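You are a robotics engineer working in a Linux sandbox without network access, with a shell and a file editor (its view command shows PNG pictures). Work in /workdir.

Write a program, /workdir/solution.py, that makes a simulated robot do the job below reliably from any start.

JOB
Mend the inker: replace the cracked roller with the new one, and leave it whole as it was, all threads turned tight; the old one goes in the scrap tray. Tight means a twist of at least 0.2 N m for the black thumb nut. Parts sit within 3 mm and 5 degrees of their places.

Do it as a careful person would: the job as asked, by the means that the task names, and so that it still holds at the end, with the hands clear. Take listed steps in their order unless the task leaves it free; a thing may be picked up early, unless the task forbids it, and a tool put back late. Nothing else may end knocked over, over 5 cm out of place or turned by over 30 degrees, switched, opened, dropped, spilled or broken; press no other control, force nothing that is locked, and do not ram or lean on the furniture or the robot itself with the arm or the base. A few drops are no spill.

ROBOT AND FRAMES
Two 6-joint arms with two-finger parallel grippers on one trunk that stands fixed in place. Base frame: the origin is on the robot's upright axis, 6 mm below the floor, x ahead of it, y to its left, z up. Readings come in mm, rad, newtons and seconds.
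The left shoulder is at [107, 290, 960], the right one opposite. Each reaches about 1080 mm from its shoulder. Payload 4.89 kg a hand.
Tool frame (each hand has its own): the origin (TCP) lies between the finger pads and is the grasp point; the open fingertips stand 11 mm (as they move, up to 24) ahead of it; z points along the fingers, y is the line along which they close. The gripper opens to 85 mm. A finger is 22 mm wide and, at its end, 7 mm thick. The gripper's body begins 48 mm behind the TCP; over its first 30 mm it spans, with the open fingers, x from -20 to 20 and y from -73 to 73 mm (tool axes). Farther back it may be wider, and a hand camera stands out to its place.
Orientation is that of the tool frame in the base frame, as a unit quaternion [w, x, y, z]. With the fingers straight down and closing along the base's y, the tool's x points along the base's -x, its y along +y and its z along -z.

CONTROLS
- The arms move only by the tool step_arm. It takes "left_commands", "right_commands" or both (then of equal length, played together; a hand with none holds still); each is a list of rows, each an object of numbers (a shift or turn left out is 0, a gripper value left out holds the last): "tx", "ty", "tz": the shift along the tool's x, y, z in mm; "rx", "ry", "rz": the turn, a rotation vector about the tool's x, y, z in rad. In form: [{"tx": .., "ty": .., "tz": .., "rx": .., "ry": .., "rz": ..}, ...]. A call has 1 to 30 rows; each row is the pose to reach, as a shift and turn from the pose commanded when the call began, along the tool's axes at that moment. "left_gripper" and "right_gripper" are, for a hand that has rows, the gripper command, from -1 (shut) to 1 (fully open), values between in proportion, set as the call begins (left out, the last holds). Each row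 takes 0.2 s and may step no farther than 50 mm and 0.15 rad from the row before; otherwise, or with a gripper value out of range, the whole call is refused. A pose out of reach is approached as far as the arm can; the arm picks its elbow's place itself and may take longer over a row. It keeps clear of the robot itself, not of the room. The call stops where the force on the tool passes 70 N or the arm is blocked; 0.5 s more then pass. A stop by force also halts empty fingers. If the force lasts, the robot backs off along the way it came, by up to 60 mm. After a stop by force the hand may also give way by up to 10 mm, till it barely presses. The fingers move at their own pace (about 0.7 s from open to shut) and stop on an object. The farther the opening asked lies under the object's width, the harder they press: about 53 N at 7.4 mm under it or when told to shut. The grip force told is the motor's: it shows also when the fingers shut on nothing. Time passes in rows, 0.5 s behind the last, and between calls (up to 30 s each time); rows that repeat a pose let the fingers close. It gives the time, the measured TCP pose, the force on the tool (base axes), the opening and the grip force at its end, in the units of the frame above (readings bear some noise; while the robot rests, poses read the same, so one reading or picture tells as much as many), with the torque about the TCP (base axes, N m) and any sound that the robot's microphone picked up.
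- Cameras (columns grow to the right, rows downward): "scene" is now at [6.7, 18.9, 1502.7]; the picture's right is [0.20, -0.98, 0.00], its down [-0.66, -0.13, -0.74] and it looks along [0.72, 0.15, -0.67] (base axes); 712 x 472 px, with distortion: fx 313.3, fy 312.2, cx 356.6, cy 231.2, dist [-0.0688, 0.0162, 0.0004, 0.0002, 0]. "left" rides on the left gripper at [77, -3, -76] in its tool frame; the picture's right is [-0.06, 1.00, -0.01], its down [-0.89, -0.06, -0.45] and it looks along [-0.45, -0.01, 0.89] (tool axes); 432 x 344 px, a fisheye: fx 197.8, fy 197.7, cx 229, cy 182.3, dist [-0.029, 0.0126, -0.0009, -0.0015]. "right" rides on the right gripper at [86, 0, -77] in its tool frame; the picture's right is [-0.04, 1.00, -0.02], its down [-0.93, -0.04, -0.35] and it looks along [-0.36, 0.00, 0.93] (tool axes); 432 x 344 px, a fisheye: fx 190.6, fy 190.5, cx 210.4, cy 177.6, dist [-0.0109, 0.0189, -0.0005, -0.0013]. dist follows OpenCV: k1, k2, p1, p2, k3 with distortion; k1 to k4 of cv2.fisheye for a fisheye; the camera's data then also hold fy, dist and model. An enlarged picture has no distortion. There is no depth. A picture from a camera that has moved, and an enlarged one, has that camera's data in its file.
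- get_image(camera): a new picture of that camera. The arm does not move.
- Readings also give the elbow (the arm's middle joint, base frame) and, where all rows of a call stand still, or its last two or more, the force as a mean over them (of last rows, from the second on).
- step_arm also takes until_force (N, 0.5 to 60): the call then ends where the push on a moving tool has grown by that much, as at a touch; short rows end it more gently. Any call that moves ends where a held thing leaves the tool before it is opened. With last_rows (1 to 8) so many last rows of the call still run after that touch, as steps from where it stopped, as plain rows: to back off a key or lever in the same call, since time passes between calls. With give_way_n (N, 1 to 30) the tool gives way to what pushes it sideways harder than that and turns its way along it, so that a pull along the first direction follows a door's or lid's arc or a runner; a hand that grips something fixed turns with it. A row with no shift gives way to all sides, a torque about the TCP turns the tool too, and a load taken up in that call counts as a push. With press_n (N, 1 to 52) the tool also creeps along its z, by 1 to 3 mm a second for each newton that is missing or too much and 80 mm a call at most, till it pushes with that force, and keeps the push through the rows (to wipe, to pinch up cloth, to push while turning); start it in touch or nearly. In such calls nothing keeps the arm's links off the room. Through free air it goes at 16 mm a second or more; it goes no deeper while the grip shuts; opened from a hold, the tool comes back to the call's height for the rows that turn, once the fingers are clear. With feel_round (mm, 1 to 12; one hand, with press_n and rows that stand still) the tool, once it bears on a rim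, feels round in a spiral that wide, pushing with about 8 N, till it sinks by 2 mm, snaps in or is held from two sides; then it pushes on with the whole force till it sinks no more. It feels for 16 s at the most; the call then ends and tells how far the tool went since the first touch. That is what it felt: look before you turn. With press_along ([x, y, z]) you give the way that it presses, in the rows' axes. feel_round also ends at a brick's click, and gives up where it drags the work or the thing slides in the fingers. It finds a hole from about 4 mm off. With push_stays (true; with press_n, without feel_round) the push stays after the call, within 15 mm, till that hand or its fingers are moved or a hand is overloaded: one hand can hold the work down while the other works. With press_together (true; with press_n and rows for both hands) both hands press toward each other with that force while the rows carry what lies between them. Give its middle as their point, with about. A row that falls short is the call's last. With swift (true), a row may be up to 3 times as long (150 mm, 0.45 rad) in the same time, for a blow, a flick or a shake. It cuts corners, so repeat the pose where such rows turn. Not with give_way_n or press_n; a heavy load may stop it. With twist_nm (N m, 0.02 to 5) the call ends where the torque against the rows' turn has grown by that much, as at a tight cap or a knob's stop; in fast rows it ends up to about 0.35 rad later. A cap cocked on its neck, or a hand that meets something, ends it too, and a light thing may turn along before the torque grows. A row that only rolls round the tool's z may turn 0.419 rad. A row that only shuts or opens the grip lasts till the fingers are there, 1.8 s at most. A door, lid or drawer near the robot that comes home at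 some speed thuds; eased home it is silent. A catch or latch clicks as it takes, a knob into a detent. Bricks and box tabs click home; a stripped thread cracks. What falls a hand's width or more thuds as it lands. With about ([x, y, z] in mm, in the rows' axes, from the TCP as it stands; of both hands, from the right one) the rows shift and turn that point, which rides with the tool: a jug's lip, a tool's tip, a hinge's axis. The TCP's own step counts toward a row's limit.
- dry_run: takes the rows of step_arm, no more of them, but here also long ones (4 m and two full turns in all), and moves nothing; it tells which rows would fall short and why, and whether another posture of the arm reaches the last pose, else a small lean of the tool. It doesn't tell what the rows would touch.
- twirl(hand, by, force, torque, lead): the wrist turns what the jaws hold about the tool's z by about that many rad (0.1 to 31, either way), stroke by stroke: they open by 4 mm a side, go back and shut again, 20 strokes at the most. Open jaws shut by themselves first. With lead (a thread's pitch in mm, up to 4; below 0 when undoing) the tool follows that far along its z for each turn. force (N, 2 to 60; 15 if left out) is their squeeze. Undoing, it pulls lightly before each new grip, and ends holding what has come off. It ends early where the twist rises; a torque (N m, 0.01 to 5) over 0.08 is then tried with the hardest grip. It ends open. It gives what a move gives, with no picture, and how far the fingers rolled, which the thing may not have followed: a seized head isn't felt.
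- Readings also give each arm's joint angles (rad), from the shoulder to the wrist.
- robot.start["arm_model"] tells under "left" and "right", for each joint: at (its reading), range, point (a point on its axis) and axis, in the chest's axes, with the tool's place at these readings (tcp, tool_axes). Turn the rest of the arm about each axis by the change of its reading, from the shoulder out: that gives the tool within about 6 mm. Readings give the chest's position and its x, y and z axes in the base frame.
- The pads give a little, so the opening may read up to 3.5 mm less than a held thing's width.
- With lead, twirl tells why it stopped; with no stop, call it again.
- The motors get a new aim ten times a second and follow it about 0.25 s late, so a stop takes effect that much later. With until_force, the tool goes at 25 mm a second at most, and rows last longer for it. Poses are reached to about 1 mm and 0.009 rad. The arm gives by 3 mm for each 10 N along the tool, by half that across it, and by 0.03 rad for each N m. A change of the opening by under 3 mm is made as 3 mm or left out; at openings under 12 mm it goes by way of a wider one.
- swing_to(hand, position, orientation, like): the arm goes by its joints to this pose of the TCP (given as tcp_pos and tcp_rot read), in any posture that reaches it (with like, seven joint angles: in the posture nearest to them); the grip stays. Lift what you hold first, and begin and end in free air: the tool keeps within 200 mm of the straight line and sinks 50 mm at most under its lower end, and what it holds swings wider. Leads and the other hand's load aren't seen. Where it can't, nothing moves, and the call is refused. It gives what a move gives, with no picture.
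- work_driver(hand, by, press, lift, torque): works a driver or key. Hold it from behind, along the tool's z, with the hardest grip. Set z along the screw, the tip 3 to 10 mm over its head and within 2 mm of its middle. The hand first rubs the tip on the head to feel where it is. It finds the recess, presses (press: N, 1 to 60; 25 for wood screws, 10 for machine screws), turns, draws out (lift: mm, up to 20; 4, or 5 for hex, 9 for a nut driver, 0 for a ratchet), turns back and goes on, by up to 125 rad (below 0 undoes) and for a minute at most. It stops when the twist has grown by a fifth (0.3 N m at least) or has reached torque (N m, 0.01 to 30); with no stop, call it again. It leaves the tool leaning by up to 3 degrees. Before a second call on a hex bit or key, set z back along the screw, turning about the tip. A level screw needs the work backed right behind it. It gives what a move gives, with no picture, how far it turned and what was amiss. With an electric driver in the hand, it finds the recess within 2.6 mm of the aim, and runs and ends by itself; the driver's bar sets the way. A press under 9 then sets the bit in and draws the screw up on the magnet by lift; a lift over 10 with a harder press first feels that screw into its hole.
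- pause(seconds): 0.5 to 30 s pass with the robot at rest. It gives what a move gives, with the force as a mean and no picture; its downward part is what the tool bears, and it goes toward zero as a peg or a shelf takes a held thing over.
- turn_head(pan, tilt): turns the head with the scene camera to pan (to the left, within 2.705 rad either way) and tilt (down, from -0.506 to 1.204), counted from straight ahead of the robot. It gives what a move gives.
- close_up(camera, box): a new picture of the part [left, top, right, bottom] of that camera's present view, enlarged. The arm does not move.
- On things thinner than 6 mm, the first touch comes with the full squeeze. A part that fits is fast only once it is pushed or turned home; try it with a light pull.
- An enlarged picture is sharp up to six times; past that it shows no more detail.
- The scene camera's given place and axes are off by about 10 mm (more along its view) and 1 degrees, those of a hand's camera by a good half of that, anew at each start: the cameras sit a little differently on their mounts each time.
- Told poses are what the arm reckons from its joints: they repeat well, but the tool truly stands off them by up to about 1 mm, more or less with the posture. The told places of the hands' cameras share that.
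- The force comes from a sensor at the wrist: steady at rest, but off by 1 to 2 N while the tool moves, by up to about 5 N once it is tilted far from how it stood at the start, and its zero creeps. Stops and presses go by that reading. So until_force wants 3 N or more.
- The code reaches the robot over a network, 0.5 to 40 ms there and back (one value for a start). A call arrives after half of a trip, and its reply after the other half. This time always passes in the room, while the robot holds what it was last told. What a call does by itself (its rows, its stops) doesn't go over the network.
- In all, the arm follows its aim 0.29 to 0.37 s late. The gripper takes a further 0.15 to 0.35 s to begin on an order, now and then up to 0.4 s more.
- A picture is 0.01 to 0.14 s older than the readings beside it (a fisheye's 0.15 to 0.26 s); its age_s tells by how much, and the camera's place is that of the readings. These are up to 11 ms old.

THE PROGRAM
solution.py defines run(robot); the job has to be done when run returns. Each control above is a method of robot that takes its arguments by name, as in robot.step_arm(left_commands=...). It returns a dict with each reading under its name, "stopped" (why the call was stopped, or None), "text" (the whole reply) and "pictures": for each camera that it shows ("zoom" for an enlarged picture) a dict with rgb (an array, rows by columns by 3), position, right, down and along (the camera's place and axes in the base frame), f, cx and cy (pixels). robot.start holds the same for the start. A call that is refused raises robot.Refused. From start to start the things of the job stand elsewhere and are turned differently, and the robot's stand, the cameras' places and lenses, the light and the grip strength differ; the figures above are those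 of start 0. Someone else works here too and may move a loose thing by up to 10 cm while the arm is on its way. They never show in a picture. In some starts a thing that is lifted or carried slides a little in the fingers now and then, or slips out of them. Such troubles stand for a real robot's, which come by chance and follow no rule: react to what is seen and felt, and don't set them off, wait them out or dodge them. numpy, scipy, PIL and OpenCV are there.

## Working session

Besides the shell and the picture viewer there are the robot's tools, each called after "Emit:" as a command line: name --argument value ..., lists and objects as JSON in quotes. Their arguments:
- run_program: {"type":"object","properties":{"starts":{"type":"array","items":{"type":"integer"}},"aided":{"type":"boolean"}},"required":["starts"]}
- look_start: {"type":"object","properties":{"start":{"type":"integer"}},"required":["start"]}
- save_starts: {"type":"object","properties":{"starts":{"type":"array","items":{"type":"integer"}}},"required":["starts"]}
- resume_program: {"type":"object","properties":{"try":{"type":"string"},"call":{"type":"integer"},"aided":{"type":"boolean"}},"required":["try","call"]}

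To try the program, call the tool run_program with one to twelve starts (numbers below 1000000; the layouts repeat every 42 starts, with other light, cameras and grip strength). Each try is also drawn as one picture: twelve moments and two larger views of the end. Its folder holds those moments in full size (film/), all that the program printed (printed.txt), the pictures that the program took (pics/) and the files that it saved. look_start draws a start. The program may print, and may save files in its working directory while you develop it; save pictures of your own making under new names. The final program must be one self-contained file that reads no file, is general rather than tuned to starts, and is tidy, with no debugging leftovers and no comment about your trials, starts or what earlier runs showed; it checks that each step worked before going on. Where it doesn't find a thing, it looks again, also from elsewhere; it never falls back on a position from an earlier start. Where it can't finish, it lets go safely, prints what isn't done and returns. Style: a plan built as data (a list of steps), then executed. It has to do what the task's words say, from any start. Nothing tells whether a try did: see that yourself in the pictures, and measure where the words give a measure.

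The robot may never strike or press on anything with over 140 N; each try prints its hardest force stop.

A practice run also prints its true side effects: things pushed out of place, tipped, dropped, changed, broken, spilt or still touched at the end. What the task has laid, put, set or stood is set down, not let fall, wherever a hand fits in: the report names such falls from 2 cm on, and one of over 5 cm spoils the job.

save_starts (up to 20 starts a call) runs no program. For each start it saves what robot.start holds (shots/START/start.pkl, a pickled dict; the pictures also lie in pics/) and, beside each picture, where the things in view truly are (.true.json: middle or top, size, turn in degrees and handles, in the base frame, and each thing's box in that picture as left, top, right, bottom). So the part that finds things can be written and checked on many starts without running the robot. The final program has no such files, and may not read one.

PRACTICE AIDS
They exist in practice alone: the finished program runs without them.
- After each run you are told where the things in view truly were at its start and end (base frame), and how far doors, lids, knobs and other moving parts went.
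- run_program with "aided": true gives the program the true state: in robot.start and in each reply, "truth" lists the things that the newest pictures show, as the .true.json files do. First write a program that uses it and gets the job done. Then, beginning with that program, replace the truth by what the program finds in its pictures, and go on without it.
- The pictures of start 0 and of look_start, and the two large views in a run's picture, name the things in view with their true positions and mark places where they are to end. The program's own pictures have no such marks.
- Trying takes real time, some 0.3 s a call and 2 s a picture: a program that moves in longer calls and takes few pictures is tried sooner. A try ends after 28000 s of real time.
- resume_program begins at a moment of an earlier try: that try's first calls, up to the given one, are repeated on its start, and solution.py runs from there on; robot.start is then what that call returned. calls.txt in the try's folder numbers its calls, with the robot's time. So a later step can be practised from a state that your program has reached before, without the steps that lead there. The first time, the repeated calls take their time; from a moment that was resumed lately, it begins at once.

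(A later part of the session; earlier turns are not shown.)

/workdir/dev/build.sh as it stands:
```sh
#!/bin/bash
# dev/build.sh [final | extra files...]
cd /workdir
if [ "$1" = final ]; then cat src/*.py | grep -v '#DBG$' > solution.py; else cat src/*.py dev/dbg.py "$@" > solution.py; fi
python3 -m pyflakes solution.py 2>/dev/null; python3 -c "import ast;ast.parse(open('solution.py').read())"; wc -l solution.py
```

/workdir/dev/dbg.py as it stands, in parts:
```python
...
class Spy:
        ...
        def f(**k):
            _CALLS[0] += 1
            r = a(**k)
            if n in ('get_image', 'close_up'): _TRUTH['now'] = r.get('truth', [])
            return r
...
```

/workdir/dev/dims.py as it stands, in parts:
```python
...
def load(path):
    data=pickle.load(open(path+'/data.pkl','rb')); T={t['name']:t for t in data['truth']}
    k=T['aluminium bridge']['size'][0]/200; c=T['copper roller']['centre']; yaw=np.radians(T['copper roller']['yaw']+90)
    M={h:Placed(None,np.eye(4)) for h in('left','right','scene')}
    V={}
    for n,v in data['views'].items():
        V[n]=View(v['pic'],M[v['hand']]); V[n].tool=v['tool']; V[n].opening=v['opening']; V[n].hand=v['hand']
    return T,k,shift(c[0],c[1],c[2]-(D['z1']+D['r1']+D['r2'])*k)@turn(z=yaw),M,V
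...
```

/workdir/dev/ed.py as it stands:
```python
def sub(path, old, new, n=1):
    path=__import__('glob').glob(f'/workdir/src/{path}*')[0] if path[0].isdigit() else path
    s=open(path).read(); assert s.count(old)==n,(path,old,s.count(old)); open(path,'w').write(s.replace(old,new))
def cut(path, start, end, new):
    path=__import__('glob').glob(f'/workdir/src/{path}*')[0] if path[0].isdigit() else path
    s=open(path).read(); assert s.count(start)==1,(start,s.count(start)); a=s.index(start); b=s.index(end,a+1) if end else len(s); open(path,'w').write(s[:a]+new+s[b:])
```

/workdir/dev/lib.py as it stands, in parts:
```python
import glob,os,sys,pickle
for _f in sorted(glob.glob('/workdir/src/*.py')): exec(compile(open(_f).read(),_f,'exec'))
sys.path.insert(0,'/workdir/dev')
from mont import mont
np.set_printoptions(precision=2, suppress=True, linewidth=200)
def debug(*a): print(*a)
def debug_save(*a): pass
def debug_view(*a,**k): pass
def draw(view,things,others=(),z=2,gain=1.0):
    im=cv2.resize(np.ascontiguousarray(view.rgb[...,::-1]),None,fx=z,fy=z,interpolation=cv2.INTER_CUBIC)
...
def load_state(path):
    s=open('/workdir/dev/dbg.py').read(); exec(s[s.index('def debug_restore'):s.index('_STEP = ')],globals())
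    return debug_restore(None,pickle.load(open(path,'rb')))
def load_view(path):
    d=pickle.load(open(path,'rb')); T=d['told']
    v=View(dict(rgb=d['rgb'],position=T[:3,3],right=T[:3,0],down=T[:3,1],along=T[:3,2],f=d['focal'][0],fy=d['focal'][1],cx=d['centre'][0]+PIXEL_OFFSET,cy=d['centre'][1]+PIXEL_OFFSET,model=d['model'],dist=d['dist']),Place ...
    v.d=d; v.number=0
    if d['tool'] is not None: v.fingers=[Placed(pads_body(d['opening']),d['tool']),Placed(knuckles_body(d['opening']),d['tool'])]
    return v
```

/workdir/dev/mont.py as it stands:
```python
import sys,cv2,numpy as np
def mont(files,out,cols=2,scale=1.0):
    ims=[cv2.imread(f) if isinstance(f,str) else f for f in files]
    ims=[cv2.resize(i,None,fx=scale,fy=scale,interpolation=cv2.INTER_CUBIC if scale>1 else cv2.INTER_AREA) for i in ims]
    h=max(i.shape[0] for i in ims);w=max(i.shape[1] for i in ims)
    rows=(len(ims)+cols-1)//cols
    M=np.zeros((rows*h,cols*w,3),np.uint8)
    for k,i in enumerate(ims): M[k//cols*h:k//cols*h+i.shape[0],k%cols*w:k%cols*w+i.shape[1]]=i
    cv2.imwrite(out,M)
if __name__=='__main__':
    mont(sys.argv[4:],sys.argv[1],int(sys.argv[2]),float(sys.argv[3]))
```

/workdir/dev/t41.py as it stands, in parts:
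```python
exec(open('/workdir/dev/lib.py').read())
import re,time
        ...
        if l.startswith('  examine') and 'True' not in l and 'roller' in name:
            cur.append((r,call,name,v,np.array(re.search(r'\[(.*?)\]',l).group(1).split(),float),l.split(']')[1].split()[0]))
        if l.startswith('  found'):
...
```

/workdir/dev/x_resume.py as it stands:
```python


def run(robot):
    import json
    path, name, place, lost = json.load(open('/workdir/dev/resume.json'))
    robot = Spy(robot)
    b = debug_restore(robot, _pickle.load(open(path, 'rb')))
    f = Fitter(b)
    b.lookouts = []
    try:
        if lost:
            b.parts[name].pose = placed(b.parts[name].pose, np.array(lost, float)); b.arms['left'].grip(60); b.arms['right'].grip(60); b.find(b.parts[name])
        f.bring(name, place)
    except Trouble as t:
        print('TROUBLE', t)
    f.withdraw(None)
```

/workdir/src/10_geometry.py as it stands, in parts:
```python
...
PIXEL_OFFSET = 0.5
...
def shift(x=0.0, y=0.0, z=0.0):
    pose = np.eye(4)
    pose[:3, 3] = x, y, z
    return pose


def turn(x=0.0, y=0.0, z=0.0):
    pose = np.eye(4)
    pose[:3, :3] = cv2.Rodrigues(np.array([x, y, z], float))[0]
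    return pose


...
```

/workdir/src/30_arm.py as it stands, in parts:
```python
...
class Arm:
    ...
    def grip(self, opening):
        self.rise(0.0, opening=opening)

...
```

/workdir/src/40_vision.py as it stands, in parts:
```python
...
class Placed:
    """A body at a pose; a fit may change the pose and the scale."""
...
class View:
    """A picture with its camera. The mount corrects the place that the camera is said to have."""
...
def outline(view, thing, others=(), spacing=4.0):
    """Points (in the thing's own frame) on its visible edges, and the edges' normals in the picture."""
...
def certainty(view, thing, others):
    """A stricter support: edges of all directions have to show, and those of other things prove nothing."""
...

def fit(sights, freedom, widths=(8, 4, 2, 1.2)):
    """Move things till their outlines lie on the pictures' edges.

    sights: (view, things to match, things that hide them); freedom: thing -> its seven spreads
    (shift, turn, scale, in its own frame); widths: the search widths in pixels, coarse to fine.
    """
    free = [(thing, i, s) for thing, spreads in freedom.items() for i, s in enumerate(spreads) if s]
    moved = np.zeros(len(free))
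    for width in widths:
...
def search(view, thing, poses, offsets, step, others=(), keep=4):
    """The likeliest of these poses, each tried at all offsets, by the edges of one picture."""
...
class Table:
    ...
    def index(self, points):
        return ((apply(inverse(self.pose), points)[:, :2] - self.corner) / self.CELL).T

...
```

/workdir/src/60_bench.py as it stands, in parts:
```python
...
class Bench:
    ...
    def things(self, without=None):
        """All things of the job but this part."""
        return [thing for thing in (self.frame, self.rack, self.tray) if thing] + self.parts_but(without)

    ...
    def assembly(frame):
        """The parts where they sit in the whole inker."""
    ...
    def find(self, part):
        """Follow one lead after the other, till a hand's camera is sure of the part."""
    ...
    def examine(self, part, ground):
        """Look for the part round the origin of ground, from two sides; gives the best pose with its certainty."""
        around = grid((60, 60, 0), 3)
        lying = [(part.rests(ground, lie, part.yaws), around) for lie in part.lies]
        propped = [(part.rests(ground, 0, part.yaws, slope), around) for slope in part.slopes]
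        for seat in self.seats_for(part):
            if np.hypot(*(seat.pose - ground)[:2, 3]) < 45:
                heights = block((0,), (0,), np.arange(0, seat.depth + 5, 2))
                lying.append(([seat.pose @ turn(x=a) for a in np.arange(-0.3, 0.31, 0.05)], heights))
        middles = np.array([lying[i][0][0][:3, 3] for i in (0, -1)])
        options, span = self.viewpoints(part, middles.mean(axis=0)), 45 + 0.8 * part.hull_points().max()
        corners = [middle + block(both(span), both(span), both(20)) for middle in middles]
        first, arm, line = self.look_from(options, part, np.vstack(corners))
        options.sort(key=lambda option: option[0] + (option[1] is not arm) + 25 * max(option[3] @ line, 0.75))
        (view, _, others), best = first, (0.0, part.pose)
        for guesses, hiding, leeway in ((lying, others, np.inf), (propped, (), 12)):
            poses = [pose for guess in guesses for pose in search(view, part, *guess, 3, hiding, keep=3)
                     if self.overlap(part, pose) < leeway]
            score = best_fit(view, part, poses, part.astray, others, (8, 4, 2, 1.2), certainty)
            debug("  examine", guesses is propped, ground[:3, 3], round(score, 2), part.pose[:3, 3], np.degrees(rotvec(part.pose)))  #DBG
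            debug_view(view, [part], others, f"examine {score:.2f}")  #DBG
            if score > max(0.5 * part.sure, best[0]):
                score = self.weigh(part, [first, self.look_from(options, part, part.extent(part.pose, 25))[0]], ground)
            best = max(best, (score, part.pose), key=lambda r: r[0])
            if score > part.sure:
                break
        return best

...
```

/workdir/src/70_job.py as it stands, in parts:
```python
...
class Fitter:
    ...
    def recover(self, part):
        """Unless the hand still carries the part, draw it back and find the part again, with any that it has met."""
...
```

```bash
cd /workdir && awk '/^DROP/{d++} d==1' runs/038_start235/log.txt | awk '/^  found/{print; exit} /^  view/{v=$2} /^  examine/{print v, $0; n=0} /^   weigh/{if(n++==0)print} /^  patches|^MISHAP/{print}' | sed -e 's/  */ /g' -e 's/array//g' | cut -c1-150 | head -48
```

```text
MISHAP 218 TEST DROP of cracked roller
 patches scene [(([754., -56.]), 8450.0)] truth [766.0, -61.0, 793.0] yaw 86.0 tilt 57
36 examine False [754.41 -55.58 743.67] 0.47 [775.92 -27.58 768.71] [ 1.22 0.11 12.04]
 weigh 0.0 0.31 42 6.0 [776.62 -28.18 769.28] [-0. 0.01 1. ]
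37 examine True [754.41 -55.58 743.67] 0.62 [ 817.86 -104.97 818.36] [-44.46 -50.91 83.19]
 weigh 0.0 0.25 17 10.3 [ 820.54 -107.01 817. ] [-0.91 -0.08 0.4 ]
 patches left [(([753., -65.]), 9825.0), (([1200., 63.]), 100.0)] truth [766.0, -61.0, 793.0] yaw 86.0 tilt 57
 patches left [(([672., -55.]), 2300.0), (([739., 102.]), 200.0)] truth [766.0, -61.0, 793.0] yaw 86.0 tilt 57
41 examine False [671.61 -54.62 743.67] 0.31 [730.32 -59.65 766.72] [-1.32 -1.37 86.43]
 weigh 0.0 0.27 24 7.1 [728.08 -59.06 765.51] [-0.14 0. 0.99]
42 examine True [671.61 -54.62 743.67] 0.28 [727.43 -58.61 823.65] [-63.52 -60.25 71.79]
 weigh 0.0 0.24 24 5.6 [725.2 -61.28 814.56] [-0.99 0.05 0.1 ]
 patches right [(([739., -62.]), 8875.0), (([1101., 199.]), 100.0), (([409., 605.]), 100.0)] truth [766.0, -61.0, 793.0] yaw 86.0 tilt 57
 patches right [(([675., -59.]), 2375.0), (([507., 407.]), 100.0)] truth [766.0, -61.0, 793.0] yaw 86.0 tilt 57
46 examine False [636.97 -59.49 743.67] 0.17 [604.97 -88. 771.48] [ 0.67 0.11 13.39]
46 examine True [636.97 -59.49 743.67] 0.32 [ 621.29 -117.35 805.58] [-41.86 -10.08 26.33]
 weigh 0.0 0.15 15 0.0 [ 621.91 -120.74 804.87] [-0.29 0.57 0.77]
48 examine False [711.19 144.89 743.67] 0.05 [764.31 178.64 767.51] [ 0.89 0.18 19.22]
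48 examine True [711.19 144.89 743.67] 0.25 [753.02 168.66 805.15] [ 43.45 -22.67 -54.74]
 weigh 0.0 0.14 2 0.0 [752.1 169.66 804.46] [-0.6 -0.4 0.7]
50 examine False [ 672.18 -206.2 743.67] 0.15 [ 619.24 -145.83 771.39] [-0.59 -0.01 13.32]
50 examine True [ 672.18 -206.2 743.67] 0.25 [ 638.03 -211.85 782.39] [-14.42 -1.68 17.55]
 weigh 0.0 0.12 20 0.6 [ 635.1 -207.74 775.52] [-0.05 0.19 0.98]
52 examine False [810.71 -16.8 911.24] 0.26 [810.01 -10.48 934.22] [ 0.4 0.04 12.41]
 weigh 0.0 0.16 24 0.0 [810.7 -9.84 935.54] [-0. 0.01 1. ]
53 examine True [810.71 -16.8 911.24] 0.3 [773.35 -10.58 984.36] [48.99 49.89 74.08]
 weigh 0.0 0.17 12 0.0 [773.54 -10.75 982.75] [ 0.89 -0.04 0.46]
55 examine False [ 946.16 -294.02 759.67] 0.13 [ 943.88 -293.99 780.1 ] [-5.63 -0.74 10.08]
55 examine True [ 946.16 -294.02 759.67] 0.28 [1007.95 -288.35 830.68] [45.12 49.87 85.21]
 weigh 0.0 0.16 0 0.0 [1005.71 -288.77 831.07] [0.9 0.08 0.42]
MISHAP 296 the cracked roller is not to be found
 patches scene [(([754., -57.]), 8400.0)] truth [766.0, -61.0, 793.0] yaw 86.0 tilt 57
58 examine False [753.83 -56.74 743.67] 0.61 [812.15 -8.55 766.03] [ 0.46 0.08 15.08]
 weigh 0.0 0.34 30 12.8 [816.99 -7.9 768.65] [ 0. -0.02 1. ]
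59 examine True [753.83 -56.74 743.67] 0.56 [767.1 -60.96 792.37] [-23.09 -22.47 84.38]
 weigh 0.0 0.55 110 0.0 [767.13 -60.95 792.24] [-0.49 0.02 0.87]
 found cracked roller 0.55 [767.13 -60.95 792.24] [-23.25 -22.67 84.3 ] 0.0 0.0 truth [766.0, -61.0, 793.0] yaw 86.0 tilt 57
```

```bash
cd /workdir && cat > dev/t42.py <<'EOF'
exec(open('/workdir/dev/lib.py').read())
import re
def debug(*a): pass
rows=[]
for r in sorted(glob.glob('/workdir/runs/0[234]*_start*')):
    if int(r.split('/')[-1][:3])<22 or not os.path.exists(r+'/log.txt'): continue
    L=open(r+'/log.txt').read().split('\n'); cur=[]; st=None
    for l in L:
        if l.startswith('STEP'):
            w=l.split(); name=' '.join(w[2:w.index('calls')-1]); cur=[]; st=f'{r}/s{int(w[1]):02d}.pkl'
        if l.startswith('  view'): v=int(l.split()[1])
        if l.startswith('  examine'):
            if 'True' not in l: v0=v
            a=[np.array(x.split(),float) for x in re.findall(r'\[(.*?)\]',l)]
            cur.append((v0,float(l.split(']')[1].split()[0]),shift(*a[1])@turn(*np.radians(a[2]))))
        if l.startswith('  found'):
            if st and name in l:
                q=np.array(re.search(r'\[(.*?)\]',l).group(1).split(),float)
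                try: b=load_state(st)
                except Exception: cur=[]; continue
                for v0,sc,pose in cur:
                    if sc<0.3 or not os.path.exists(f'{r}/v{v0:03d}.pkl'): continue
                    view=load_view(f'{r}/v{v0:03d}.pkl'); part=copy(b.parts[name]); part.pose=pose
                    n,m=(len(outline(view,part,h)[0]) for h in (view.fingers+b.things(part),()))
                    rows.append((np.linalg.norm(pose[:3,3]-q)<15,name.split()[-1],sc,round(n/(m+1),2),n))
            cur=[]
for ok in (True,False):
    R=[x for x in rows if x[0]==ok]; print('true' if ok else 'false',len(R))
    print(sorted([(x[3],x[1],x[2]) for x in R if x[3]<0.7]))
EOF
timeout 550 python3 dev/t42.py
```

```text
true 76
[(0.62, 'roller', 0.71)]
false 63
[(0.32, 'bridge', 0.33), (0.32, 'roller', 0.65), (0.33, 'roller', 0.56), (0.34, 'bridge', 0.31), (0.45, 'roller', 0.51), (0.47, 'bridge', 0.31), (0.47, 'bridge', 0.34), (0.47, 'bridge', 0.36), (0.49, 'bridge', 0.34), (0.49, 'roller', 0.61), (0.5, 'roller', 0.62), (0.55, 'bridge', 0.38), (0.56, 'roller', 0.36)]
```

```bash
cd /workdir && cat > /tmp/e.py <<'EOF'
import sys; sys.path.insert(0,'/workdir/dev')
from ed import *
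sub('40','''def fit(sights, freedom,''','''def plausibility(view, thing, others):
    """The certainty, lessened where other things would hide much of this one."""
    shown, whole = (len(outline(view, thing, hiding)[0]) for hiding in (others, ()))
    return certainty(view, thing, others) * min(1.0, shown / (0.75 * whole + 1))


def fit(sights, freedom,''')
sub('60','part.astray, others, (8, 4, 2, 1.2), certainty)','part.astray, others, (8, 4, 2, 1.2), plausibility)')
p='/workdir/dev/x_resume.py'
sub(p,"""    b.lookouts = []
""","""    import glob
    for v in sorted(glob.glob(path.rsplit('/', 1)[0] + '/v0[01]*.pkl'))[:18]:
        d = _pickle.load(open(v, 'rb')); T = d['told']
        if d['model'] is None or v.endswith('v001.pkl') or (d['tool'] is not None and abs(abs(d['tool'][1, 3]) - 600) < 5): continue
        view = View(dict(rgb=d['rgb'], position=T[:3, 3], right=T[:3, 0], down=T[:3, 1], along=T[:3, 2], f=d['focal'][0], fy=d['focal'][1], cx=d['centre'][0] + PIXEL_OFFSET, cy=d['centre'][1] + PIXEL_OFFSET, model=d['model'], dist=d['dist']), b.mounts[d['camera']])
        b.lookouts.append((d['camera'], d['tool'], view))
    print([c for c, _, _ in b.lookouts])
    b.first_places = [Placed(p.body, p.pose, p.scale) for p in b.assembly(b.frame)]
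""")
sub(p,"b.arms['left'].grip(60); b.arms['right'].grip(60); b.find(b.parts[name])","f.arm = b.arms['left']; f.recover(b.parts[name])")
EOF
python3 /tmp/e.py; dev/build.sh dev/x_resume.py; echo '["/workdir/runs/038_start235/s05.pkl","cracked roller","tray",[800,-21,740]]' > dev/resume.json; sync
```

```text
2259 solution.py
```

Emit:
resume_program --try "034_start235" --call 215 --aided true

```text
start 235: the program crashed; ended at 3270 s after 674 calls; force stops 0; side effects: the hand isn't clear of iu worn; picture: runs/042_start235/film.png
truly, at the start (base frame, mm): cream rider roller middle [810.0, -17.0, 892.0], turned -76.0 degrees; copper roller middle [810.0, -17.0, 859.0], turned -76.0 degrees; new roller middle [868.0, -311.0, 778.0], turned -76.0 degrees; aluminium bridge middle [810.0, -17.0, 912.0], turned -76.0 degrees; black thumb nut middle [788.0, 74.0, 930.0], turned -76.0 degrees; black thumb nut middle [832.0, -107.0, 930.0], turned -76.0 degrees; cracked roller middle [810.0, -17.0, 818.0], turned -76.0 degrees; scrap tray inside top [787.0, 297.0, 745.0], turned -63.0 degrees
truly, at the end (base frame, mm): cream rider roller middle [719.0, -348.0, 778.0], turned -76.0 degrees; copper roller middle [796.0, -329.0, 778.0], turned -77.0 degrees; new roller middle [868.0, -311.0, 778.0], turned -76.0 degrees; aluminium bridge middle [634.0, -42.0, 752.0], turned -77.0 degrees; black thumb nut middle [710.0, 144.0, 749.0], turned 153.0 degrees; black thumb nut middle [671.0, -203.0, 749.0], turned -176.0 degrees; cracked roller middle [807.0, -17.0, 850.0], turned -74.0 degrees; scrap tray inside top [787.0, 297.0, 745.0], turned -63.0 degrees; scrap tray middle [787.0, 297.0, 760.0], turned -63.0 degrees
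['scene', 'left', 'left', 'right', 'right']
Mishap: the fingers met something on their way to the cracked roller.
Mishap: the fingers met something on their way to the cracked roller.
Mishap: the cracked roller is not where it was.
Mishap: the cracked roller is not where it was.
Mishap: the cracked roller is not where it was.
Mishap: the cracked roller is not where it was.
Mishap: the cracked roller is not where it was.
Mishap: the cracked roller is not where it was.
TROUBLE the cracked roller could not be moved
Traceback (most recent call last):
  File "solution.py", line 2259, in run
    f.withdraw(None)
    ~~~~~~~~~~^^^^^^
  File "solution.py", line 2113, in withdraw
    self.arm.grip(part.gape)
                  ^^^^^^^^^
AttributeError: 'NoneType' object has no attribute 'gape'
```

```bash
cd /workdir && r=$(ls -t runs | head -1); grep '^  examine\|^  found\|confirm\|in hand' runs/$r/log.txt | sed 's/  */ /g' | cut -c1-170
```

```text
 examine False [810.71 -16.8 911.24] 0.37 [810.57 -15.9 916.09] [-3.27 -0.43 12.71]
 found cracked roller 0.49 [811.86 -12.36 818.46] [-0.05 -0. 13.12] 0.0 101.03808795700382 truth [808.0, -17.0, 850.0] yaw 16.0 tilt 44
 confirm cracked roller 0.41 [-0.58 0.74 -0.43 0.05 0. 0.26] [811.13 -11.77 818.03] truth [808.0, -17.0, 850.0] yaw 16.0 tilt 44
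 examine False [810.71 -16.8 911.24] 0.39 [809.47 -11.27 933.22] [ 0.37 0.04 13.47]
 examine True [810.71 -16.8 911.24] 0.28 [776.38 -7.27 984.61] [51.75 44.01 76.63]
 examine False [1120.42 103.63 743.67] 0.12 [1179.98 127.62 765.9 ] [-0.95 -0.09 12.39]
 examine True [1120.42 103.63 743.67] 0.16 [1167.46 54.75 796.03] [-30.64 7.18 -22.22]
 examine False [649.62 1.44 743.67] 0.3 [597.4 -31.75 770.61] [ 1.8 0.19 12.83]
 examine True [649.62 1.44 743.67] 0.29 [597.92 -32.22 771.86] [ 3.9 -0.35 12.17]
 examine False [1104.24 440.07 743.67] 0.13 [1161.51 473.12 766.32] [-1.28 -0.13 12.39]
 examine True [1104.24 440.07 743.67] 0.21 [1066.92 487.6 796.32] [28.29 10.97 43.38]
 examine False [669.18 -37.6 743.67] 0.2 [611.42 -94.35 769.74] [ 1.84 0.2 12.95]
 examine True [669.18 -37.6 743.67] 0.27 [605.57 -17.25 817.81] [68.51 41.57 54.01]
 examine False [811.13 -11.77 743.67] 0.46 [810.3 -15.5 825.59] [ 7.65 0.87 13.68]
 examine True [811.13 -11.77 743.67] 0.28 [780.47 48.93 824.96] [-66.63 -39.12 49.32]
 examine False [636.97 -59.49 743.67] 0.17 [604.64 -86.25 772.68] [ 1.04 0.13 13.24]
 examine True [636.97 -59.49 743.67] 0.32 [ 620.02 -113.54 806.99] [-41.7 -10.4 25.52]
 examine False [711.19 144.89 743.67] 0.07 [749.24 186.1 765.25] [ 0.53 0.14 17.81]
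 examine True [711.19 144.89 743.67] 0.24 [753.48 167.79 804.25] [ 39.37 -24.27 -54.94]
 examine False [ 672.18 -206.2 743.67] 0.16 [ 618.8 -145.45 770.59] [ 2.12 0.2 12.39]
 examine True [ 672.18 -206.2 743.67] 0.26 [ 617.84 -201.93 818.65] [-80.62 15.4 -23.08]
 examine False [ 946.16 -294.02 759.67] 0.17 [ 941.95 -286.95 780.13] [-1.25 -0.13 12.06]
 examine True [ 946.16 -294.02 759.67] 0.3 [1005.86 -287.47 829.35] [45.45 50.51 84.74]
 found cracked roller 0.32 [809.86 -11.2 812.94] [-0.07 -0.01 13.18] 0.0 0.0 truth [807.0, -17.0, 850.0] yaw 16.0 tilt 46
 confirm cracked roller 0.41 [ 1.44 -1.19 -0.23 0.1 -0. -0.03] [811.53 -12.03 812.71] truth [807.0, -17.0, 850.0] yaw 16.0 tilt 46
 examine False [810.71 -16.8 911.24] 0.29 [808.86 -11.22 932.5 ] [ 1.72 0.18 13.74]
 examine True [810.71 -16.8 911.24] 0.26 [777.12 -8.14 985.28] [52.47 44.01 76.81]
 examine False [1121. 104.78 743.67] 0.12 [1177.78 137.01 766.43] [ 0.64 0.09 14. ]
 examine True [1121. 104.78 743.67] 0.19 [1168.94 43.71 797.86] [-27.72 4.06 -16.69]
 examine False [649.62 1.44 743.67] 0.29 [597.49 -31.78 770.65] [ 1.87 0.19 12.83]
 examine True [649.62 1.44 743.67] 0.29 [603.97 -58.92 770.79] [ 3.62 -0.42 12.25]
 examine False [1117.65 418.06 743.67] 0.13 [1163.71 463.35 767.12] [ 0.88 0.12 14.29]
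 examine True [1117.65 418.06 743.67] 0.18 [1070.95 478.73 796.73] [25.18 10.74 39.59]
 examine False [1089.79 512.92 743.67] 0.14 [1147.54 531.06 766.71] [ 0.82 0.12 14.29]
 examine True [1089.79 512.92 743.67] 0.17 [1066.69 493.49 796.09] [31.01 11.15 45.66]
 examine False [668.6 -35.16 743.67] 0.21 [610.75 -91.62 769.62] [ 2. 0.24 12.76]
 examine True [668.6 -35.16 743.67] 0.27 [605.64 -15.71 820.07] [68.68 41.67 53.6 ]
 examine False [811.53 -12.03 743.67] 0.44 [810.1 -15.45 827.71] [ 6.84 0.76 14.14]
 examine True [811.53 -12.03 743.67] 0.28 [801.33 25.35 813.91] [-58.26 -6.68 8.45]
 examine False [636.97 -59.49 743.67] 0.17 [601.45 -73.25 774.04] [ 2.67 0.33 12.9 ]
 examine True [636.97 -59.49 743.67] 0.33 [ 621.72 -120.78 807.7 ] [-43.01 -12.84 27.57]
 examine False [711.19 144.89 743.67] 0.05 [753.85 175.7 767.15] [ 1.06 0.22 17.35]
 examine True [711.19 144.89 743.67] 0.24 [750.77 169.21 806.12] [ 41.18 -26.84 -59.85]
 examine False [ 672.18 -206.2 743.67] 0.16 [ 624.03 -170.07 768.45] [ 3.21 0.33 12.31]
 examine True [ 672.18 -206.2 743.67] 0.26 [ 636.73 -209.37 780.44] [-8.53 -1. 15.83]
 examine False [ 946.16 -294.02 759.67] 0.14 [ 946.59 -290.18 774.84] [ 1.69 -0.03 14.4 ]
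 examine True [ 946.16 -294.02 759.67] 0.3 [1007.97 -287.32 830.31] [43.07 52.41 86.95]
 found cracked roller 0.39 [809.9 -12.23 814.07] [-0.14 -0.02 13.76] 0.0 105.42801423589236 truth [807.0, -17.0, 850.0] yaw 16.0 tilt 50
 confirm cracked roller 0.19 [-3.28 -9.31 -0.04 0.02 -0. -0.94] [808.93 -22.05 814.06] truth [807.0, -17.0, 850.0] yaw 16.0 tilt 50
 examine False [810.71 -16.8 911.24] 0.3 [808.88 -11.73 933.23] [ 0.41 0.03 13.51]
 examine True [810.71 -16.8 911.24] 0.29 [773.8 -7.79 983.4 ] [49.2 47.07 78.54]
 examine False [669.18 -37.6 743.67] 0.21 [611.35 -94.01 770.24] [ 2.4 0.27 12.75]
 examine True [669.18 -37.6 743.67] 0.26 [606.34 -19.06 820.73] [67.76 42.26 53.54]
 examine False [1095.92 211.46 743.67] 0.07 [1152.18 235.99 769.14] [1.18 0.09 6.83]
 examine True [1095.92 211.46 743.67] 0.13 [1134.55 223.37 781.82] [-17.12 1.5 -6.3 ]
 examine False [1092.99 98.54 743.67] 0.03 [1154.6 158.35 768.41] [ 0.61 -0.07 -12.3 ]
 examine True [1092.99 98.54 743.67] 0.13 [1150.29 158.5 782.86] [-15.57 0.64 -3.75]
 examine False [809.9 -12.23 743.67] 0.46 [809.87 -15.17 825.73] [ 5.85 0.63 14.09]
 examine True [809.9 -12.23 743.67] 0.28 [801.04 25.24 813.84] [-58.59 -4.18 6.76]
 examine False [636.97 -59.49 743.67] 0.17 [599.95 -65.76 774.82] [ 1.06 0.15 13.34]
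 examine True [636.97 -59.49 743.67] 0.32 [ 622.75 -123.39 808.86] [-43.64 -13.35 27.9 ]
 examine False [711.19 144.89 743.67] 0.05 [760.46 177.84 768.35] [ 2.16 0.31 15.88]
 examine True [711.19 144.89 743.67] 0.24 [750.05 170. 806.21] [ 41.7 -25.79 -61.34]
 examine False [ 672.18 -206.2 743.67] 0.16 [ 623.5 -166.38 769.5 ] [ 3.76 0.4 12.1 ]
 examine True [ 672.18 -206.2 743.67] 0.26 [ 617.48 -203.39 820.03] [-82.18 9.3 -16.29]
 examine False [ 946.16 -294.02 759.67] 0.17 [ 945.28 -294.59 777.98] [-3.09 -0.41 11.12]
 examine True [ 946.16 -294.02 759.67] 0.26 [1007.58 -287.39 830.35] [42.35 52.59 87.13]
 found cracked roller 0.39 [809.6 -11.99 814.31] [-0.19 -0.02 13.77] 0.0 105.19653464129686 truth [807.0, -17.0, 850.0] yaw 16.0 tilt 50
 confirm cracked roller 0.17 [-3.02 1.17 0.2 0.01 0. -0.92] [806.39 -11.57 814.51] truth [807.0, -17.0, 850.0] yaw 16.0 tilt 50
 examine False [810.71 -16.8 911.24] 0.36 [809.17 -14.51 922.5 ] [-3.09 -0.38 12.75]
 examine True [810.71 -16.8 911.24] 0.28 [775.63 -8.3 985.43] [51.58 44.41 76.69]
 examine False [656.56 -27.17 743.67] 0.28 [604.82 -63.81 770.35] [ 1.97 0.21 12.82]
 examine True [656.56 -27.17 743.67] 0.27 [609.04 -80.77 770.94] [ 3.67 -0.31 12.27]
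 examine False [809.6 -11.99 743.67] 0.46 [810.01 -15.45 826.38] [ 7.07 0.79 13.89]
 examine True [809.6 -11.99 743.67] 0.26 [803.57 42.45 817.38] [-58.1 14.69 -25.49]
 examine False [636.97 -59.49 743.67] 0.18 [600.05 -66.35 773.88] [ 1.48 0.19 13.22]
 examine True [636.97 -59.49 743.67] 0.3 [ 621.11 -118.73 806.65] [-39.67 -10.27 25.48]
 examine False [711.19 144.89 743.67] 0.06 [750.95 184.25 765.04] [ 0.59 0.08 16.86]
 examine True [711.19 144.89 743.67] 0.22 [753.54 167.44 804.61] [ 41.23 -22.52 -52.16]
 examine False [ 672.18 -206.2 743.67] 0.15 [ 618.84 -146.92 770.83] [ 1.08 0.11 12.44]
 examine True [ 672.18 -206.2 743.67] 0.26 [ 623.06 -209.37 818.18] [61.5 61.66 76.84]
 examine False [ 946.16 -294.02 759.67] 0.14 [ 946.21 -288.18 774.26] [-1.46 -0.21 12.63]
 examine True [ 946.16 -294.02 759.67] 0.27 [1008.53 -288.29 830.68] [44.2 49.69 85.27]
 found cracked roller 0.39 [809.82 -11.99 814.02] [-0.22 -0.03 13.47] 0.0 105.48145233023689 truth [807.0, -17.0, 850.0] yaw 16.0 tilt 50
 confirm cracked roller 0.24 [ -3.62 -10.34 0.35 0.02 -0. -0.57] [808.71 -22.89 814.41] truth [807.0, -17.0, 850.0] yaw 16.0 tilt 50
 examine False [810.71 -16.8 911.24] 0.3 [809. -11.38 933.45] [ 0.17 0.02 13.59]
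 examine True [810.71 -16.8 911.24] 0.27 [775.57 -7.64 984.16] [49.39 46.83 78.5 ]
 examine False [1121. 103.63 743.67] 0.12 [1174.22 154.38 765.5 ] [ 1.01 0.14 14.34]
 examine True [1121. 103.63 743.67] 0.17 [1160.71 47.62 804.9 ] [-39.52 16.16 -42.57]
 examine False [649.62 2.02 743.67] 0.29 [597.65 -31.64 770.45] [ 1.62 0.17 12.84]
 examine True [649.62 2.02 743.67] 0.29 [598.16 -32.07 771.74] [ 3.84 -0.31 12.17]
 examine False [669.76 -40.03 743.67] 0.08 [640.89 -20.23 764.94] [-1.18 -0.19 13.35]
 examine True [669.76 -40.03 743.67] 0.26 [606.91 -18.93 821.17] [66.11 48.01 59.34]
 examine False [1109.18 364.09 743.67] 0.14 [1170.18 425.3 768.32] [-1.06 -0.1 12.57]
 examine True [1109.18 364.09 743.67] 0.13 [1167.05 372.74 783.37] [15.55 4.51 30.38]
 examine False [809.82 -11.99 743.67] 0.44 [810.37 -15.55 825.43] [12.82 1.38 14.24]
 examine True [809.82 -11.99 743.67] 0.31 [800.69 -10.09 816.03] [61.63 4.08 6.84]
 examine False [636.97 -59.49 743.67] 0.16 [602.19 -77.32 772.92] [ 1.45 0.22 13.26]
 examine True [636.97 -59.49 743.67] 0.3 [ 621.15 -114.92 810.57] [-40.88 -12.8 27.1 ]
 examine False [711.19 144.89 743.67] 0.06 [762.9 178.01 766.76] [-0.29 0.05 19.21]
 examine True [711.19 144.89 743.67] 0.24 [749.83 169.06 806.66] [ 42.01 -26.7 -60.38]
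 examine False [ 672.18 -206.2 743.67] 0.16 [ 618.92 -144.97 771.18] [ 1.58 0.16 12.39]
 examine True [ 672.18 -206.2 743.67] 0.25 [ 623.71 -210.34 817.95] [58.75 64.66 78.53]
 examine False [ 946.16 -294.02 759.67] 0.13 [ 944.77 -294.09 778.28] [-3.65 -0.52 11.03]
 examine True [ 946.16 -294.02 759.67] 0.32 [1007.83 -288.26 829.7 ] [44.91 50.12 84.87]
 found cracked roller 0.36 [810.11 -12.46 813.55] [-0.27 -0.04 13.56] 0.0 105.95305732517255 truth [807.0, -17.0, 850.0] yaw 16.0 tilt 50
 confirm cracked roller 0.22 [-3.63 -8.91 0.56 0.01 -0. -0.89] [808.67 -21.97 814.16] truth [807.0, -17.0, 850.0] yaw 16.0 tilt 50
 examine False [810.71 -16.8 911.24] 0.41 [808.46 -11.58 932.41] [ 0.24 0.01 13.53]
 examine True [810.71 -16.8 911.24] 0.29 [774.85 -7.89 984.87] [51.65 44.11 76.77]
 examine False [657.14 -30.18 743.67] 0.22 [606.69 -71.13 775.74] [ 2.76 0.33 12.8 ]
 examine True [657.14 -30.18 743.67] 0.27 [587.18 -14.14 820.45] [73.1 40.63 43.42]
 examine False [1098.93 210.88 743.67] 0.07 [1156.01 237.77 766.22] [-0.77 -0.01 4.06]
 examine True [1098.93 210.88 743.67] 0.13 [1116.62 236.49 795.63] [-28.65 6.41 -23.15]
 examine False [810.11 -12.46 743.67] 0.44 [810.26 -15.4 825.41] [10.32 1.12 14.04]
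 examine True [810.11 -12.46 743.67] 0.27 [801.63 25.08 814.21] [-58.73 -4.23 6.31]
 examine False [636.97 -59.49 743.67] 0.17 [599.43 -62.84 774.57] [ 2.51 0.29 12.92]
 examine True [636.97 -59.49 743.67] 0.34 [ 622.03 -118.05 809.84] [-43.88 -10.54 26.64]
 examine False [711.19 144.89 743.67] 0.06 [761.17 178.64 768.89] [ 0.47 0.16 21.34]
 examine True [711.19 144.89 743.67] 0.22 [748.97 169.38 807.82] [ 41.98 -26.28 -61.04]
 examine False [ 672.18 -206.2 743.67] 0.15 [ 624.1 -169.18 769.6 ] [ 3.31 0.38 12.12]
 examine True [ 672.18 -206.2 743.67] 0.26 [ 635.42 -204.91 779.85] [-7.18 -0.98 15.48]
 examine False [ 946.16 -294.02 759.67] 0.16 [ 947.4 -296.16 775.13] [ 0.23 -0. 13.25]
 examine True [ 946.16 -294.02 759.67] 0.3 [1007.58 -288.09 830.19] [44.73 49.8 85.27]
 found cracked roller 0.36 [809.92 -11.84 813.31] [-0.1 -0.01 13.77] 0.0 0.0 truth [807.0, -17.0, 850.0] yaw 16.0 tilt 50
 confirm cracked roller 0.21 [-3.73 -9.44 0.34 -0.01 -0. -0.86] [808.54 -21.9 813.66] truth [807.0, -17.0, 850.0] yaw 16.0 tilt 50
 examine False [810.71 -16.8 911.24] 0.32 [811.87 -16.37 912.86] [-0.16 -0.01 13.57]
 examine True [810.71 -16.8 911.24] 0.27 [775.05 -9.1 983.64] [47.21 42.41 75.79]
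 examine False [1121.58 104.2 743.67] 0.12 [1181.63 119.05 766.5 ] [-0.87 -0.08 12.49]
 examine True [1121.58 104.2 743.67] 0.18 [1166.34 54.83 797.41] [-27.98 3.73 -16.87]
 examine False [655.4 -22.3 743.67] 0.27 [603.14 -55.98 770.54] [ 1.7 0.18 12.83]
 examine True [655.4 -22.3 743.67] 0.27 [607.27 -72.64 771.07] [ 3.74 -0.29 12.23]
 examine False [809.92 -11.84 743.67] 0.42 [810.18 -15.51 825.33] [ 8.46 0.96 14. ]
 examine True [809.92 -11.84 743.67] 0.26 [806.18 45.19 816.06] [-55.3 16.81 -28.14]
 examine False [636.97 -59.49 743.67] 0.17 [607.54 -98.19 773.11] [ 1.42 0.17 13.06]
 examine True [636.97 -59.49 743.67] 0.35 [ 620.1 -117.04 804.57] [-41.57 -10.56 25.77]
 examine False [711.19 144.89 743.67] 0.09 [758.35 177.58 769.15] [-0.05 -0.03 21.46]
 examine True [711.19 144.89 743.67] 0.23 [753.49 167.21 803.96] [ 41.22 -22.04 -53.18]
 examine False [ 672.18 -206.2 743.67] 0.16 [ 619.06 -145.56 771.8 ] [ 1.65 0.18 12.63]
 examine True [ 672.18 -206.2 743.67] 0.24 [ 623.16 -207.41 818.88] [57.97 66.81 83.4 ]
 examine False [ 946.16 -294.02 759.67] 0.13 [ 941.84 -294.4 783.81] [-0.18 -0.03 12.94]
 examine True [ 946.16 -294.02 759.67] 0.29 [1008.98 -287.92 830.02] [44.06 49.63 85.21]
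 found cracked roller 0.4 [809.86 -12.49 814.18] [-0.32 -0.04 13.68] 0.0 105.3167500634973 truth [807.0, -17.0, 850.0] yaw 16.0 tilt 50
 confirm cracked roller 0.24 [-3.37 -9.01 0.44 -0. -0. -0.84] [808.72 -22.04 814.68] truth [807.0, -17.0, 850.0] yaw 16.0 tilt 50
```

```bash
cd /workdir && cp solution_034.py.txt solution.py && sync && ls runs/042_start235/o*.jpg | head -5 | tr '\n' ' '; python3 dev/mont.py /tmp/m.png 3 0.5 $(ls runs/042_start235/o*.jpg | head -3) $(awk '/^  view/{v=$2} /^  examine False \[811.13/{printf "runs/042_start235/o%03d.jpg runs/042_start235/o%03d.jpg", v, v+1}' runs/042_start235/log.txt); grep -m6 "weigh" runs/042_start235/log.txt
```

```text
runs/042_start235/o001.jpg runs/042_start235/o002.jpg runs/042_start235/o006.jpg runs/042_start235/o007.jpg runs/042_start235/o008.jpg    weigh 0.0 0.19 30 0.0 [809.36 -15.86 915.46] [-0.01  0.04  1.  ]
   weigh 0.0 0.24 16 6.0 [801.32 -16.02 818.44] [-0.  0.  1.]
   weigh 0.0 0.49 43 1.9 [811.86 -12.36 818.46] [-0.  0.  1.]
   weigh 0.0 0.19 26 0.1 [809.11  -9.22 932.87] [-0.01  0.04  1.  ]
   weigh 0.0 0.41 35 4.0 [808.48 -11.06 816.63] [ 0. -0.  1.]
   weigh 0.0 0.37 20 6.0 [817.43 -11.53 817.07] [-0.  0.  1.]
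```

View /tmp/m.png

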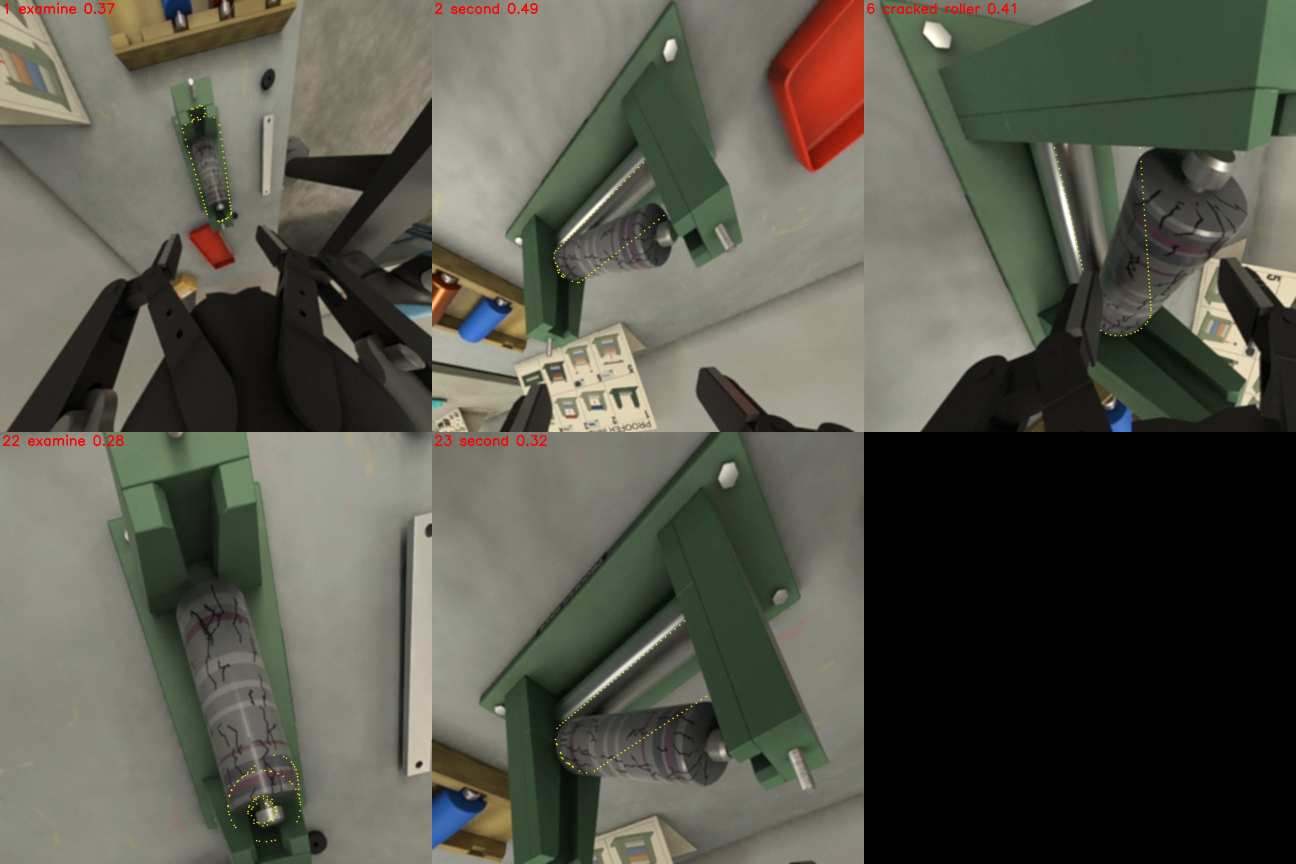

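```bash
cd /workdir && ls && wc -l src/*.py && diff -rq src src_bak34; cmp solution.py solution_034.py.txt && echo same
```

```text
dev
pics
runs
shots
solution.py
solution_028.py.txt
solution_034.py.txt
src
src_bak13
src_bak19
src_bak22
src_bak23
src_bak24
src_bak25
src_bak27
src_bak28
src_bak31
src_bak34
start0
tab.py
     8 src/00_head.py
   103 src/10_geometry.py
   153 src/20_shapes.py
   140 src/30_arm.py
   434 src/40_vision.py
   187 src/50_parts.py
   661 src/60_bench.py
   464 src/70_job.py
  2150 total
Files src/40_vision.py and src_bak34/40_vision.py differ
Files src/50_parts.py and src_bak34/50_parts.py differ
Files src/60_bench.py and src_bak34/60_bench.py differ
Files src/70_job.py and src_bak34/70_job.py differ
same
```

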